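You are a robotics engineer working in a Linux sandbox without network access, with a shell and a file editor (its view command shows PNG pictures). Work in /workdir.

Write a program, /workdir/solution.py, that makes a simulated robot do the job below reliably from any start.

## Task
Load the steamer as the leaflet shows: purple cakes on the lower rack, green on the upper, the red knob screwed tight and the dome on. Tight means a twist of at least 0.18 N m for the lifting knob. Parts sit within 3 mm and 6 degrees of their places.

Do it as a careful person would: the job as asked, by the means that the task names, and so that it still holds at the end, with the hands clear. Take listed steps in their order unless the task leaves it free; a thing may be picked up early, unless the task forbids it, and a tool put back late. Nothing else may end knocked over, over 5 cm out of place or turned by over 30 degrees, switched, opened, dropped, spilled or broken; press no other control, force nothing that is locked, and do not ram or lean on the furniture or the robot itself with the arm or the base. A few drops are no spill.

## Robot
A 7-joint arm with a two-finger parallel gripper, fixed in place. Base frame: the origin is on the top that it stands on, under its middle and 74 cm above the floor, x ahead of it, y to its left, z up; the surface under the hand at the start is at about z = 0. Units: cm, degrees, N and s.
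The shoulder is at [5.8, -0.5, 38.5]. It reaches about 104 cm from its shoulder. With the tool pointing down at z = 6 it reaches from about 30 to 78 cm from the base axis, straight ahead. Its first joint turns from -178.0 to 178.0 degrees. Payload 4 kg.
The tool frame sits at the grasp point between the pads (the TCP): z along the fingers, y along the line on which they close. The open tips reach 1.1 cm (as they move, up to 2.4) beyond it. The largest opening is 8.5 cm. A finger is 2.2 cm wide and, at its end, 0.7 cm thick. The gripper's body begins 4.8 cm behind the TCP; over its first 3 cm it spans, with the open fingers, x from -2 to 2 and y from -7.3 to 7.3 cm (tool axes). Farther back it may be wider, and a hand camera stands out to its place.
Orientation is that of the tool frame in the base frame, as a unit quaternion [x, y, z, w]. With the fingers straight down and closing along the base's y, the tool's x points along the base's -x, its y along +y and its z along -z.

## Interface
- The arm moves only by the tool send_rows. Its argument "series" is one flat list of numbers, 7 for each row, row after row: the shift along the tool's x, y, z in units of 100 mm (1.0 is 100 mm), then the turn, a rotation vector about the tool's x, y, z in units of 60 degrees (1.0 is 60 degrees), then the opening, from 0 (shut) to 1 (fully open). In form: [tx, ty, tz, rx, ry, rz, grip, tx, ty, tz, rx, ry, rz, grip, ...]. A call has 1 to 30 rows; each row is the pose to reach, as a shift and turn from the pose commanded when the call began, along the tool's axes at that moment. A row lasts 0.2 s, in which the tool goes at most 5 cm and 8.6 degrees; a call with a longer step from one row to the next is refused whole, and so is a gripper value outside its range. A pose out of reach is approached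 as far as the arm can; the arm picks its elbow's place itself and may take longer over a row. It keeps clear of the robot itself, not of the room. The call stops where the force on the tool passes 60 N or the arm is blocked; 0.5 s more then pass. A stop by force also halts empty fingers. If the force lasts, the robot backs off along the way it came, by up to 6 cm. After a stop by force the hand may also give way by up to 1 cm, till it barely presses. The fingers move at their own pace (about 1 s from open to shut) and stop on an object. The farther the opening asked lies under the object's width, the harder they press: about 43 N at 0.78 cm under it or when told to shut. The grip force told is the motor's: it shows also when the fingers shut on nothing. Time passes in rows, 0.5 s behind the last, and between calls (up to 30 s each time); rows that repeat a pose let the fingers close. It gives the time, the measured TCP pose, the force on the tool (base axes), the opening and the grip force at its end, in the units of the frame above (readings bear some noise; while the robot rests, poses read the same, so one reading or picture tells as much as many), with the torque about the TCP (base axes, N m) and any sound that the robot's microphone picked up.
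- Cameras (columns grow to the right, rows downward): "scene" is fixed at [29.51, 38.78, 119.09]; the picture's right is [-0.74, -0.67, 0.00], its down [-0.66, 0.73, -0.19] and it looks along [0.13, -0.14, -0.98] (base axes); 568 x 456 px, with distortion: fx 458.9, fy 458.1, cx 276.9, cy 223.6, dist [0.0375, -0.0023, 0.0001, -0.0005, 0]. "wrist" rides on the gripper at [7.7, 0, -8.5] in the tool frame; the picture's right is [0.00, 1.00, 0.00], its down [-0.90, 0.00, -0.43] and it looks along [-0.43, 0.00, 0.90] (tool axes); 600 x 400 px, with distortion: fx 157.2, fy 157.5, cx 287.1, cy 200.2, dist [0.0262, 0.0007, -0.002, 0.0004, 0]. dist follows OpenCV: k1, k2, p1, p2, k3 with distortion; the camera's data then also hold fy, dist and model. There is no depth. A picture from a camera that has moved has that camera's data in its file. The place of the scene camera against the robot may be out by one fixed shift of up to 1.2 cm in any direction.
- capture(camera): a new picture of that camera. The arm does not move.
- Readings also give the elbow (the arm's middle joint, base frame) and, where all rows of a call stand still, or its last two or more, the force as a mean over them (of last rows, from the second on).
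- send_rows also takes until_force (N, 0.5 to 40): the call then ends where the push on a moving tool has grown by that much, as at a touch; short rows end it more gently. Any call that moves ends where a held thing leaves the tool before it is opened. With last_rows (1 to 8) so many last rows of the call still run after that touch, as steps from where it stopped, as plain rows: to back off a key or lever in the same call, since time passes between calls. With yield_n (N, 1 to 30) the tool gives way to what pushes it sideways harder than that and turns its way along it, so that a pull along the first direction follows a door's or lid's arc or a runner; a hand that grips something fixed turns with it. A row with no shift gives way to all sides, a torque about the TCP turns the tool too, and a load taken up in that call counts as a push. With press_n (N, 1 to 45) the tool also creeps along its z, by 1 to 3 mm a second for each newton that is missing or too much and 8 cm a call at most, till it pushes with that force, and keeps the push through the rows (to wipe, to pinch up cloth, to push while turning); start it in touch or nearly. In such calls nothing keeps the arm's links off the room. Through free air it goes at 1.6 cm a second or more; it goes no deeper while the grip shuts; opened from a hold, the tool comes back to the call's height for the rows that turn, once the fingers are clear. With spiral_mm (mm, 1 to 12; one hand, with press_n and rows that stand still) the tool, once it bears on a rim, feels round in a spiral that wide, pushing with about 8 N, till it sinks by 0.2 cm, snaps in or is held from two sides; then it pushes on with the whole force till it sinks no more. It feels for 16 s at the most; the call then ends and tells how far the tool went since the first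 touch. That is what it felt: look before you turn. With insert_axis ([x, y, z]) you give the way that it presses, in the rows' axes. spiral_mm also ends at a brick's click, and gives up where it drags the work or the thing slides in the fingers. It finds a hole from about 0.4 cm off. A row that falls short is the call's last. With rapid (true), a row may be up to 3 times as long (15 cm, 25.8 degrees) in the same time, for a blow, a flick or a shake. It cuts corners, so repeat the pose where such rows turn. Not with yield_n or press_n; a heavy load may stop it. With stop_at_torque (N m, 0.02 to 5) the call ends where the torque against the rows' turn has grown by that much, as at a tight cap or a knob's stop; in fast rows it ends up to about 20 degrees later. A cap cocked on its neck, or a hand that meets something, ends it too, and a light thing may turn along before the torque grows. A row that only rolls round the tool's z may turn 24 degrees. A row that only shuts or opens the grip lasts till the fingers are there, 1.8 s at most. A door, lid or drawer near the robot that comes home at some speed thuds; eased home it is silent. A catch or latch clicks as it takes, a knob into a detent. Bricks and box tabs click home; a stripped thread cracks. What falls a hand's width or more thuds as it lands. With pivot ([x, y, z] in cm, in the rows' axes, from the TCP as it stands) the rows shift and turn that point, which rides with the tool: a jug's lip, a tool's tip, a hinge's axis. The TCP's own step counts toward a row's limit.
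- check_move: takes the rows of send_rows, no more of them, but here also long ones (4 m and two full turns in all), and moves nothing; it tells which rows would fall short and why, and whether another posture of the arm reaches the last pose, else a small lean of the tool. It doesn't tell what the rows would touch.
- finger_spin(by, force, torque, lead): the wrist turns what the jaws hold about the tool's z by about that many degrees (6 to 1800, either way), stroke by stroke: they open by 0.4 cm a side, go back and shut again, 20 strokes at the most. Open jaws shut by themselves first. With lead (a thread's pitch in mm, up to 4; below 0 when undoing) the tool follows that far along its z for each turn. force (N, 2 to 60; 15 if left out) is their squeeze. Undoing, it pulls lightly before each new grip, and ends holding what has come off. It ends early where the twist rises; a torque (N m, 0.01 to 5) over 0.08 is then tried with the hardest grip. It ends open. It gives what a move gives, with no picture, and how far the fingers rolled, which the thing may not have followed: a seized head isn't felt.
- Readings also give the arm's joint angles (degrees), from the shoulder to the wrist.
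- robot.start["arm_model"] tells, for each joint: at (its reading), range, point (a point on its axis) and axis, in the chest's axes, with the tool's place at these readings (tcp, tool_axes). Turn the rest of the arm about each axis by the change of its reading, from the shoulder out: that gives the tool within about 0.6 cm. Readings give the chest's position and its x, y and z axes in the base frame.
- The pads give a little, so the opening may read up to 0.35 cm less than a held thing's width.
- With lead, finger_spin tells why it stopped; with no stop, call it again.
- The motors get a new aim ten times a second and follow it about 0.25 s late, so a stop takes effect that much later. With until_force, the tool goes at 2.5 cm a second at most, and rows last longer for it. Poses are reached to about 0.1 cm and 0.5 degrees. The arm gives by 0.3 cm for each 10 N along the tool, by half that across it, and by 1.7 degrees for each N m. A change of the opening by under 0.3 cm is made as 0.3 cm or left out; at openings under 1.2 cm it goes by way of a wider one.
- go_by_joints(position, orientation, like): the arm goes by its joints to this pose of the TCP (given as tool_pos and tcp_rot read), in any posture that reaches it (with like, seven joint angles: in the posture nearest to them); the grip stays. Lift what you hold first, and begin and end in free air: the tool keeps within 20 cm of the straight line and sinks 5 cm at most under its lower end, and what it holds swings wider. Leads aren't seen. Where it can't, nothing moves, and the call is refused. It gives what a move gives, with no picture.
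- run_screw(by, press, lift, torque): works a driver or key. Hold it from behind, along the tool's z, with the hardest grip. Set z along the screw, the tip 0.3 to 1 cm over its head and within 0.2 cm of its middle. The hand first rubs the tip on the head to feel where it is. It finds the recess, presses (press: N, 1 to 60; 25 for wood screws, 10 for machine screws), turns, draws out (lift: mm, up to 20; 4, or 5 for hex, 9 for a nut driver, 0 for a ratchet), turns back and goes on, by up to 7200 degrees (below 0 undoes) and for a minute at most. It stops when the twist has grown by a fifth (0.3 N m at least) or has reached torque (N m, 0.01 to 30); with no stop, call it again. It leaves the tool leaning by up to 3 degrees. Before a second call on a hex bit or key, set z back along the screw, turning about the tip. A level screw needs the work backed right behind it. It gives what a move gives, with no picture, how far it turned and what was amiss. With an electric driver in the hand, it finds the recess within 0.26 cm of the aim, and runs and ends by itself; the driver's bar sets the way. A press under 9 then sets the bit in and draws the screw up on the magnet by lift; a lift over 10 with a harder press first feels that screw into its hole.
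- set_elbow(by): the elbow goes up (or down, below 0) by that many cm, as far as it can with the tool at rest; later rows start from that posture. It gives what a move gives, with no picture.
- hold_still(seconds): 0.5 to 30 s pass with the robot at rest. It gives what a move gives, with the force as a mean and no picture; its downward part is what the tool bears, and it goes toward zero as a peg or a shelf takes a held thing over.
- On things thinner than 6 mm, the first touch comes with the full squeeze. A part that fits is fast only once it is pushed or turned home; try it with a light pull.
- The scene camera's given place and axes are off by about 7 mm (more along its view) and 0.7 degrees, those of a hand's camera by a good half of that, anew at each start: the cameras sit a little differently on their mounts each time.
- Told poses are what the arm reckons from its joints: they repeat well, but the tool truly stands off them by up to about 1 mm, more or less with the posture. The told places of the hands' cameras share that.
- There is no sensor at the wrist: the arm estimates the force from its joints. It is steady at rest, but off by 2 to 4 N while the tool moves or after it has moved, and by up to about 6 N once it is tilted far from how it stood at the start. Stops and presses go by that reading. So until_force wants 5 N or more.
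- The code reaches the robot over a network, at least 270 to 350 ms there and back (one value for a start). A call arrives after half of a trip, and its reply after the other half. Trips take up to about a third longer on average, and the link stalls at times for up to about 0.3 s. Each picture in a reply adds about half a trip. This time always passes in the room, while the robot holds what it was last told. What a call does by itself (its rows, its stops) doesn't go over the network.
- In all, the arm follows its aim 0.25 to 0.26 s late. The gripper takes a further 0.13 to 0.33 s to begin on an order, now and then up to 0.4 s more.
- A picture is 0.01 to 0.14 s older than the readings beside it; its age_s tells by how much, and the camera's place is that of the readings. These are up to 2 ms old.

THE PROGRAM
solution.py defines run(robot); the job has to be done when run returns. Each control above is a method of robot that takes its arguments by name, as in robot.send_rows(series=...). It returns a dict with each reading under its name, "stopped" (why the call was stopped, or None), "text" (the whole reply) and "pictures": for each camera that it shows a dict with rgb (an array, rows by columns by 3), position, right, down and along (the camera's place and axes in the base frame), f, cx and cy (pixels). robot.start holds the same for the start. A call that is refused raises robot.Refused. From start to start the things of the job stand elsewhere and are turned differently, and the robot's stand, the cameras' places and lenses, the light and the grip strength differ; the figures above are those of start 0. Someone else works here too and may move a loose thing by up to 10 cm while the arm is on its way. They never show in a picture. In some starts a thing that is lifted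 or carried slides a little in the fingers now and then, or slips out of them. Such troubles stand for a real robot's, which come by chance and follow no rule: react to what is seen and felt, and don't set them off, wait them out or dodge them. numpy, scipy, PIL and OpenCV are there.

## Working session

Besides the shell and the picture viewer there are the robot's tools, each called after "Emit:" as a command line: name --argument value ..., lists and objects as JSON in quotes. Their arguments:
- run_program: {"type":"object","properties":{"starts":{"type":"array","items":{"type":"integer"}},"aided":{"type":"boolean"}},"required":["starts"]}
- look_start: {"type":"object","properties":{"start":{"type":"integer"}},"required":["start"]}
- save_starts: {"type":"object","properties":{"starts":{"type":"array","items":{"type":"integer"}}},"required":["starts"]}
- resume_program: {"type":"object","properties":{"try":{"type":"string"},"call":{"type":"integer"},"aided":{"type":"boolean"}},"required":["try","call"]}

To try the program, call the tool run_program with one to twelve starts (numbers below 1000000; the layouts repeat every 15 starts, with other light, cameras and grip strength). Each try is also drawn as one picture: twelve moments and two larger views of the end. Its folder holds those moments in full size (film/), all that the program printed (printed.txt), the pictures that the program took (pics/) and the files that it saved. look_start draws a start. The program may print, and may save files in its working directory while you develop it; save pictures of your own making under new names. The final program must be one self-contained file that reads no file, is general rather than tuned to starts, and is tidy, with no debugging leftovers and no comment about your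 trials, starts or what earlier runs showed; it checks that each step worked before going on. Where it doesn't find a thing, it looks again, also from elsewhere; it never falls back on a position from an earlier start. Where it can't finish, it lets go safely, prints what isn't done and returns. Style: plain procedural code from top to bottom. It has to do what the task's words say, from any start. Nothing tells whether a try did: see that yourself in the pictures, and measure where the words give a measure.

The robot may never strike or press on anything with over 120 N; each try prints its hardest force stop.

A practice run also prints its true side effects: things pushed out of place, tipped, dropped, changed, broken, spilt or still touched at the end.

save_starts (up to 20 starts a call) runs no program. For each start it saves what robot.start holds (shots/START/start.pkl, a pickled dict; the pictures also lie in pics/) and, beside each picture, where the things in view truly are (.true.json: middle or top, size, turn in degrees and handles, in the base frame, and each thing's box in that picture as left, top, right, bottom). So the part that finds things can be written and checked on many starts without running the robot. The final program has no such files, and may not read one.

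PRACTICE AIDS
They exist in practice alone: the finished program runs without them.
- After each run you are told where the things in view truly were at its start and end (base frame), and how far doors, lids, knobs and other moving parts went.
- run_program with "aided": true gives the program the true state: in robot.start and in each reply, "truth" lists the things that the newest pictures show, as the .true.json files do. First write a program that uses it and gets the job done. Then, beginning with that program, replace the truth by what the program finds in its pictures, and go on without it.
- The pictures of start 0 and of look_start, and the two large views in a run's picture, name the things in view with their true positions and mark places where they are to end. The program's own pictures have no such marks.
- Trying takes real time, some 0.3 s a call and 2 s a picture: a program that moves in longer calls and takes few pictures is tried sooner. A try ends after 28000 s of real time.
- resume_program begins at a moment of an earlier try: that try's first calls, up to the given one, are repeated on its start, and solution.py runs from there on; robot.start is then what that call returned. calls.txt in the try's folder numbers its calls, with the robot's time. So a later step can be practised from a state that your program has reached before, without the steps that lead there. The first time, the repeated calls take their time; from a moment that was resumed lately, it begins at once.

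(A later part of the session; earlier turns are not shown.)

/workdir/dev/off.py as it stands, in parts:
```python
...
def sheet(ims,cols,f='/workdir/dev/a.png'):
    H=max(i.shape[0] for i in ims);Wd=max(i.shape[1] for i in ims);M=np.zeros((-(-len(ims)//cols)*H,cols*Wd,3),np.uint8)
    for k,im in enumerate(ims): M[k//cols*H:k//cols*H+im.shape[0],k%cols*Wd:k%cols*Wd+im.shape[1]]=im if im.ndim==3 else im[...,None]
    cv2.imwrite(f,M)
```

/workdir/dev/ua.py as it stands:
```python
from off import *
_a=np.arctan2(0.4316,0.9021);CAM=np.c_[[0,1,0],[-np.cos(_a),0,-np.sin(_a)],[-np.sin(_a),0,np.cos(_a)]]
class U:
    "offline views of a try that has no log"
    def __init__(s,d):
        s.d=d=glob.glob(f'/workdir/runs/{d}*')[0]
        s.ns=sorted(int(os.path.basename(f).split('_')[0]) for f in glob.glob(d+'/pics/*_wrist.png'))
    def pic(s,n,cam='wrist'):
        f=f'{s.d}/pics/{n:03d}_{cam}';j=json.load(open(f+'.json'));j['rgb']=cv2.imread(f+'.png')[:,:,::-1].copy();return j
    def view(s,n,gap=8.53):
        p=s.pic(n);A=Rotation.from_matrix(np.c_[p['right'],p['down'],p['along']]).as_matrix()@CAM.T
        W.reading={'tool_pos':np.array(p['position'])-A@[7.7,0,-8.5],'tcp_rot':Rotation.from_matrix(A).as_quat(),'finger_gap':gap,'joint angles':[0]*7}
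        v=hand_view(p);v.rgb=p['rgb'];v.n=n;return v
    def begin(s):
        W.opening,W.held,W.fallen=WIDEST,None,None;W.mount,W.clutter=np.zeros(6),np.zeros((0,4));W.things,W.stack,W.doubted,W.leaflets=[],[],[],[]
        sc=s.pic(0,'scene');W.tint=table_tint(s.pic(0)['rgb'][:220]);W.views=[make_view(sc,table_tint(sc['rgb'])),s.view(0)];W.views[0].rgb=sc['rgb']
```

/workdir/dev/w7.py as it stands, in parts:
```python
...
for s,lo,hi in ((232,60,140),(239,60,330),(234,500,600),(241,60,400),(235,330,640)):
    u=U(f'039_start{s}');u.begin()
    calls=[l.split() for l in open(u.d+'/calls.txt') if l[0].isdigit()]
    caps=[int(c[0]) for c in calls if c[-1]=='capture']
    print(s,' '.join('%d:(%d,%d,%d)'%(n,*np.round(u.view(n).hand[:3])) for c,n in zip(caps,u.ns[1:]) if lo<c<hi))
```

View /workdir/dev/b.png

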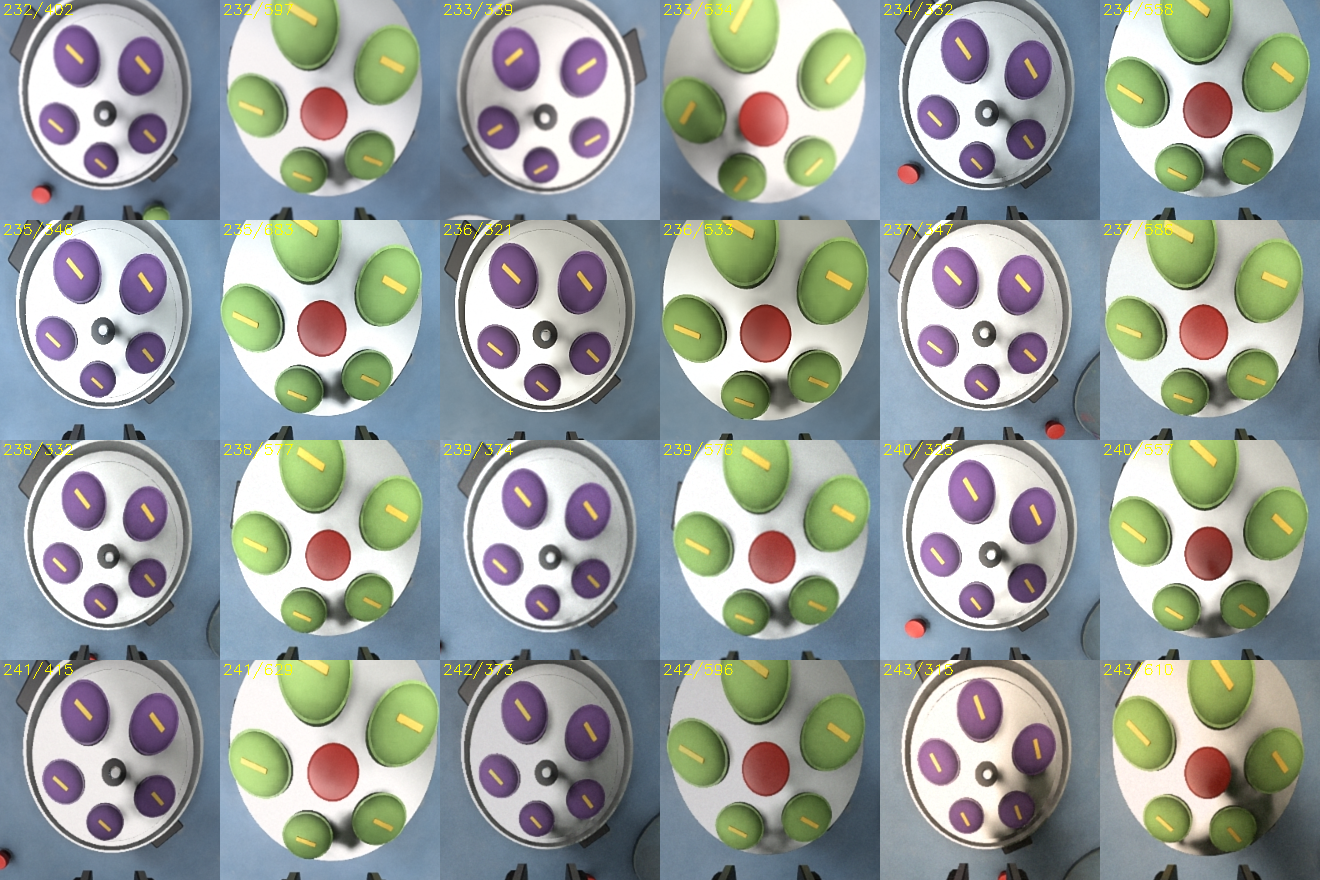

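```bash
cd /workdir/dev; cat > w8.py <<'F'
from ua import *
main.dbg=lambda *a:None
u=U('039_start232');u.begin();print(' '.join('%d:(%d,%d,%d)'%(n,*np.round(u.view(n).hand[:3])) for n in u.ns if n>165 and n<400))
ims=[]
for s,ns in ((235,(446,460,490,506,521,538)),(234,(563,581,592)),(241,(352,384,396)),(239,(118,160))):
    u=U(f'039_start{s}')
    for n in ns:
        im=u.pic(n)['rgb'][20:320,140:440,::-1].copy();cv2.putText(im,f'{s}/{n}',(2,14),0,0.5,(0,255,255),1);ims.append(im)
sheet(ims,6)
F
python3 w8.py | fold -w 200; cd /workdir; cmp solution.py runs/039_start243/solution.py && cmp solution.py runs/038_start50/solution.py && echo "same file as tried"; grep -n -i -E "dbg|truth|open\(|pickle|imread|imwrite|np\.load|start [0-9]|trial|TODO" solution.py; grep -n "^import\|^from\|print(" solution.py; grep -n "#" solution.py | cut -c1-170
```

```text
167:(38,-19,8) 176:(42,-1,19) 179:(48,2,11) 186:(42,-1,18) 199:(27,11,8) 208:(32,20,8) 224:(32,20,8) 236:(49,4,19) 240:(46,-9,11) 246:(49,1,17) 254:(27,-20,8) 266:(48,-11,19) 269:(54,-1,11) 275:(48,-1
0,18) 280:(20,-1,8) 289:(30,-23,8) 299:(30,-22,8) 306:(41,-5,19) 310:(43,-2,11) 316:(41,-5,18) 320:(71,32,8) 328:(42,0,19) 331:(53,-8,11) 337:(45,-1,18) 342:(40,13,9) 352:(22,28,31) 355:(34,16,31) 357
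:(39,0,31) 360:(35,-16,31) 362:(23,-29,31) 365:(6,-33,31) 368:(-4,-18,31) 370:(35,-50,31) 372:(56,-29,31) 374:(64,0,31) 376:(56,29,31) 379:(35,50,31) 384:(34,14,8) 391:(41,-3,19) 393:(49,-3,19)
same file as tried
8:import cv2
9:import numpy as np
10:from scipy.spatial.transform import Rotation
1692:            print(f"Trouble: {trouble}.")
1705:            print(f"Trouble: {trouble}.")
1728:        print("The steamer is loaded.")
1730:        print(f"Stopped: {trouble}. Not done: {', '.join(step[0] for step in steps)}.")
12:# The robot
17:# Its foot, first link and mast as upright cylinders (x, y, radius, top), and the mast's plate as planes.
37:# What the program knows so far; run() fills it in.
41:# ---------------------------------------------------------------- geometry
83:# ---------------------------------------------------------------- the parts
85:# How each kind shows from above: colour, height, radius of its core, radii of a ring round it
86:# that should not have that colour, and how much that ring counts.
95:# The kinds as convex solids of revolution, each given by rings (radius, height).
104:LEAFLET = np.array([(-1, 0, 0, 0), (1, 0, 0, 19.3), (0, 0, 1, 26.5), (-0.866, 0, 0.5, 0.3)])  # its profile, as planes
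105:ROD, NECK = 13.4, 12.4  # the heights of the rod's top and of the lower end of its thread
106:SUNK = 1.3  # how far a cake's cup hangs below its rack
107:HOLES = 5.6 * toward(90 + 72 * np.array([0, 2, 4, 1, 3]))  # in an order that keeps a rack in balance
109:# How each kind is gripped: height of the grasp point, how far that lies beyond the TCP,
110:# the width there, and the openings before and in the grip.
118:# The kit in the order of the search: kind, number, and the least score that counts as found.
162:# ---------------------------------------------------------------- pictures
189:    table = ramp(off, 0.13, 0.07) * ramp(picture["rgb"][..., 0].astype(np.float32), 245, 225)  # glare has no colour
192:    shade = broad_mean(weight * light) / broad_mean(weight) - light  # how much darker than the table near by
265:# ---------------------------------------------------------------- finding things
339:# ---------------------------------------------------------------- measuring by edges
412:    spread = np.r_[spread, np.repeat(mount_spread, 3), 0.2]  # the last lets bright things look a little larger
463:# ---------------------------------------------------------------- room to move
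464:# A stance of the hand is (x, y, z, face, lean).
620:# ---------------------------------------------------------------- moving
637:            settle(thing)  # it has most likely dropped into its seat, which its step goes on to check
774:# ---------------------------------------------------------------- the survey
926:    for along in (0, 0.9, -0.9):  # the camera's place is least sure along its view
956:# ---------------------------------------------------------------- picking up and setting down
959:LEANS = (-30, 65)  # how far the hand can lean when it is down at the table
1125:        # A small thing's distance shows poorly, and it is likeliest to have slid along the fingers.
1210:# ---------------------------------------------------------------- fallen things
1212:# The kinds that, or whose shadows, can be mistaken for each kind.
1227:        if "cake" in thing.kind:  # upside down it is a pale disc in a thin ring of its colour
1230:        if z > 2:  # it has to rest on something
1302:# ---------------------------------------------------------------- the steamer
1627:    W.stack[0].place = at(W.stack[-1].place, 0)  # the screwing can nudge the pan
1665:# ---------------------------------------------------------------- the job
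```

View /workdir/dev/a.png

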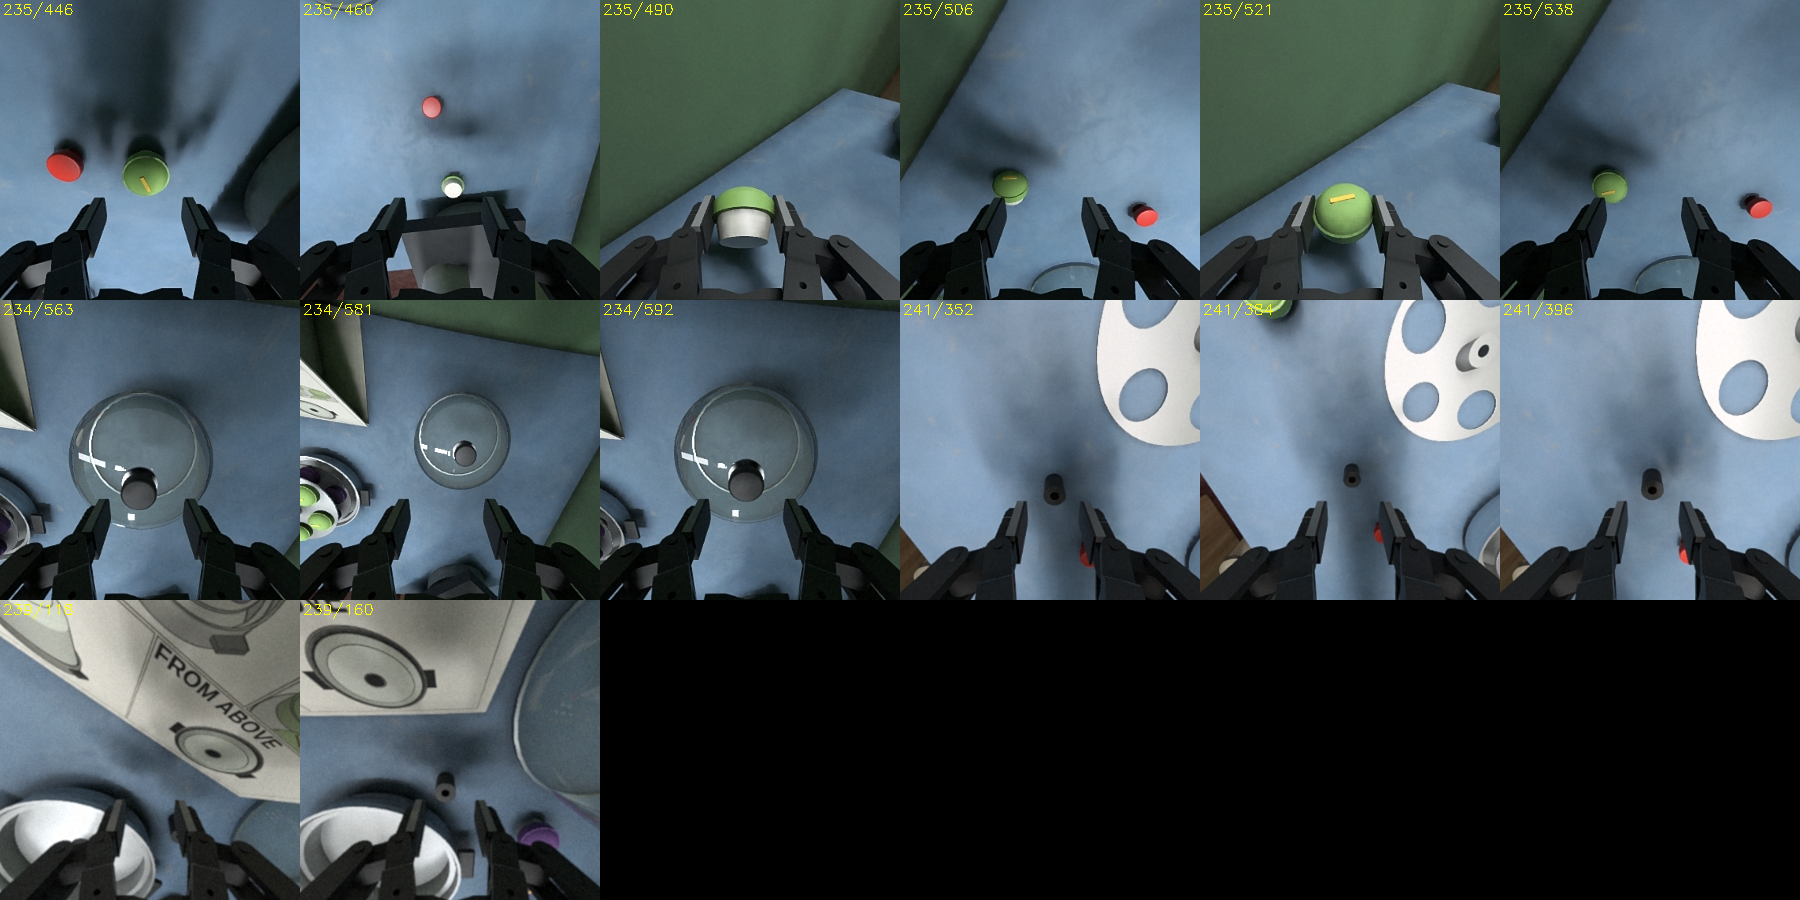

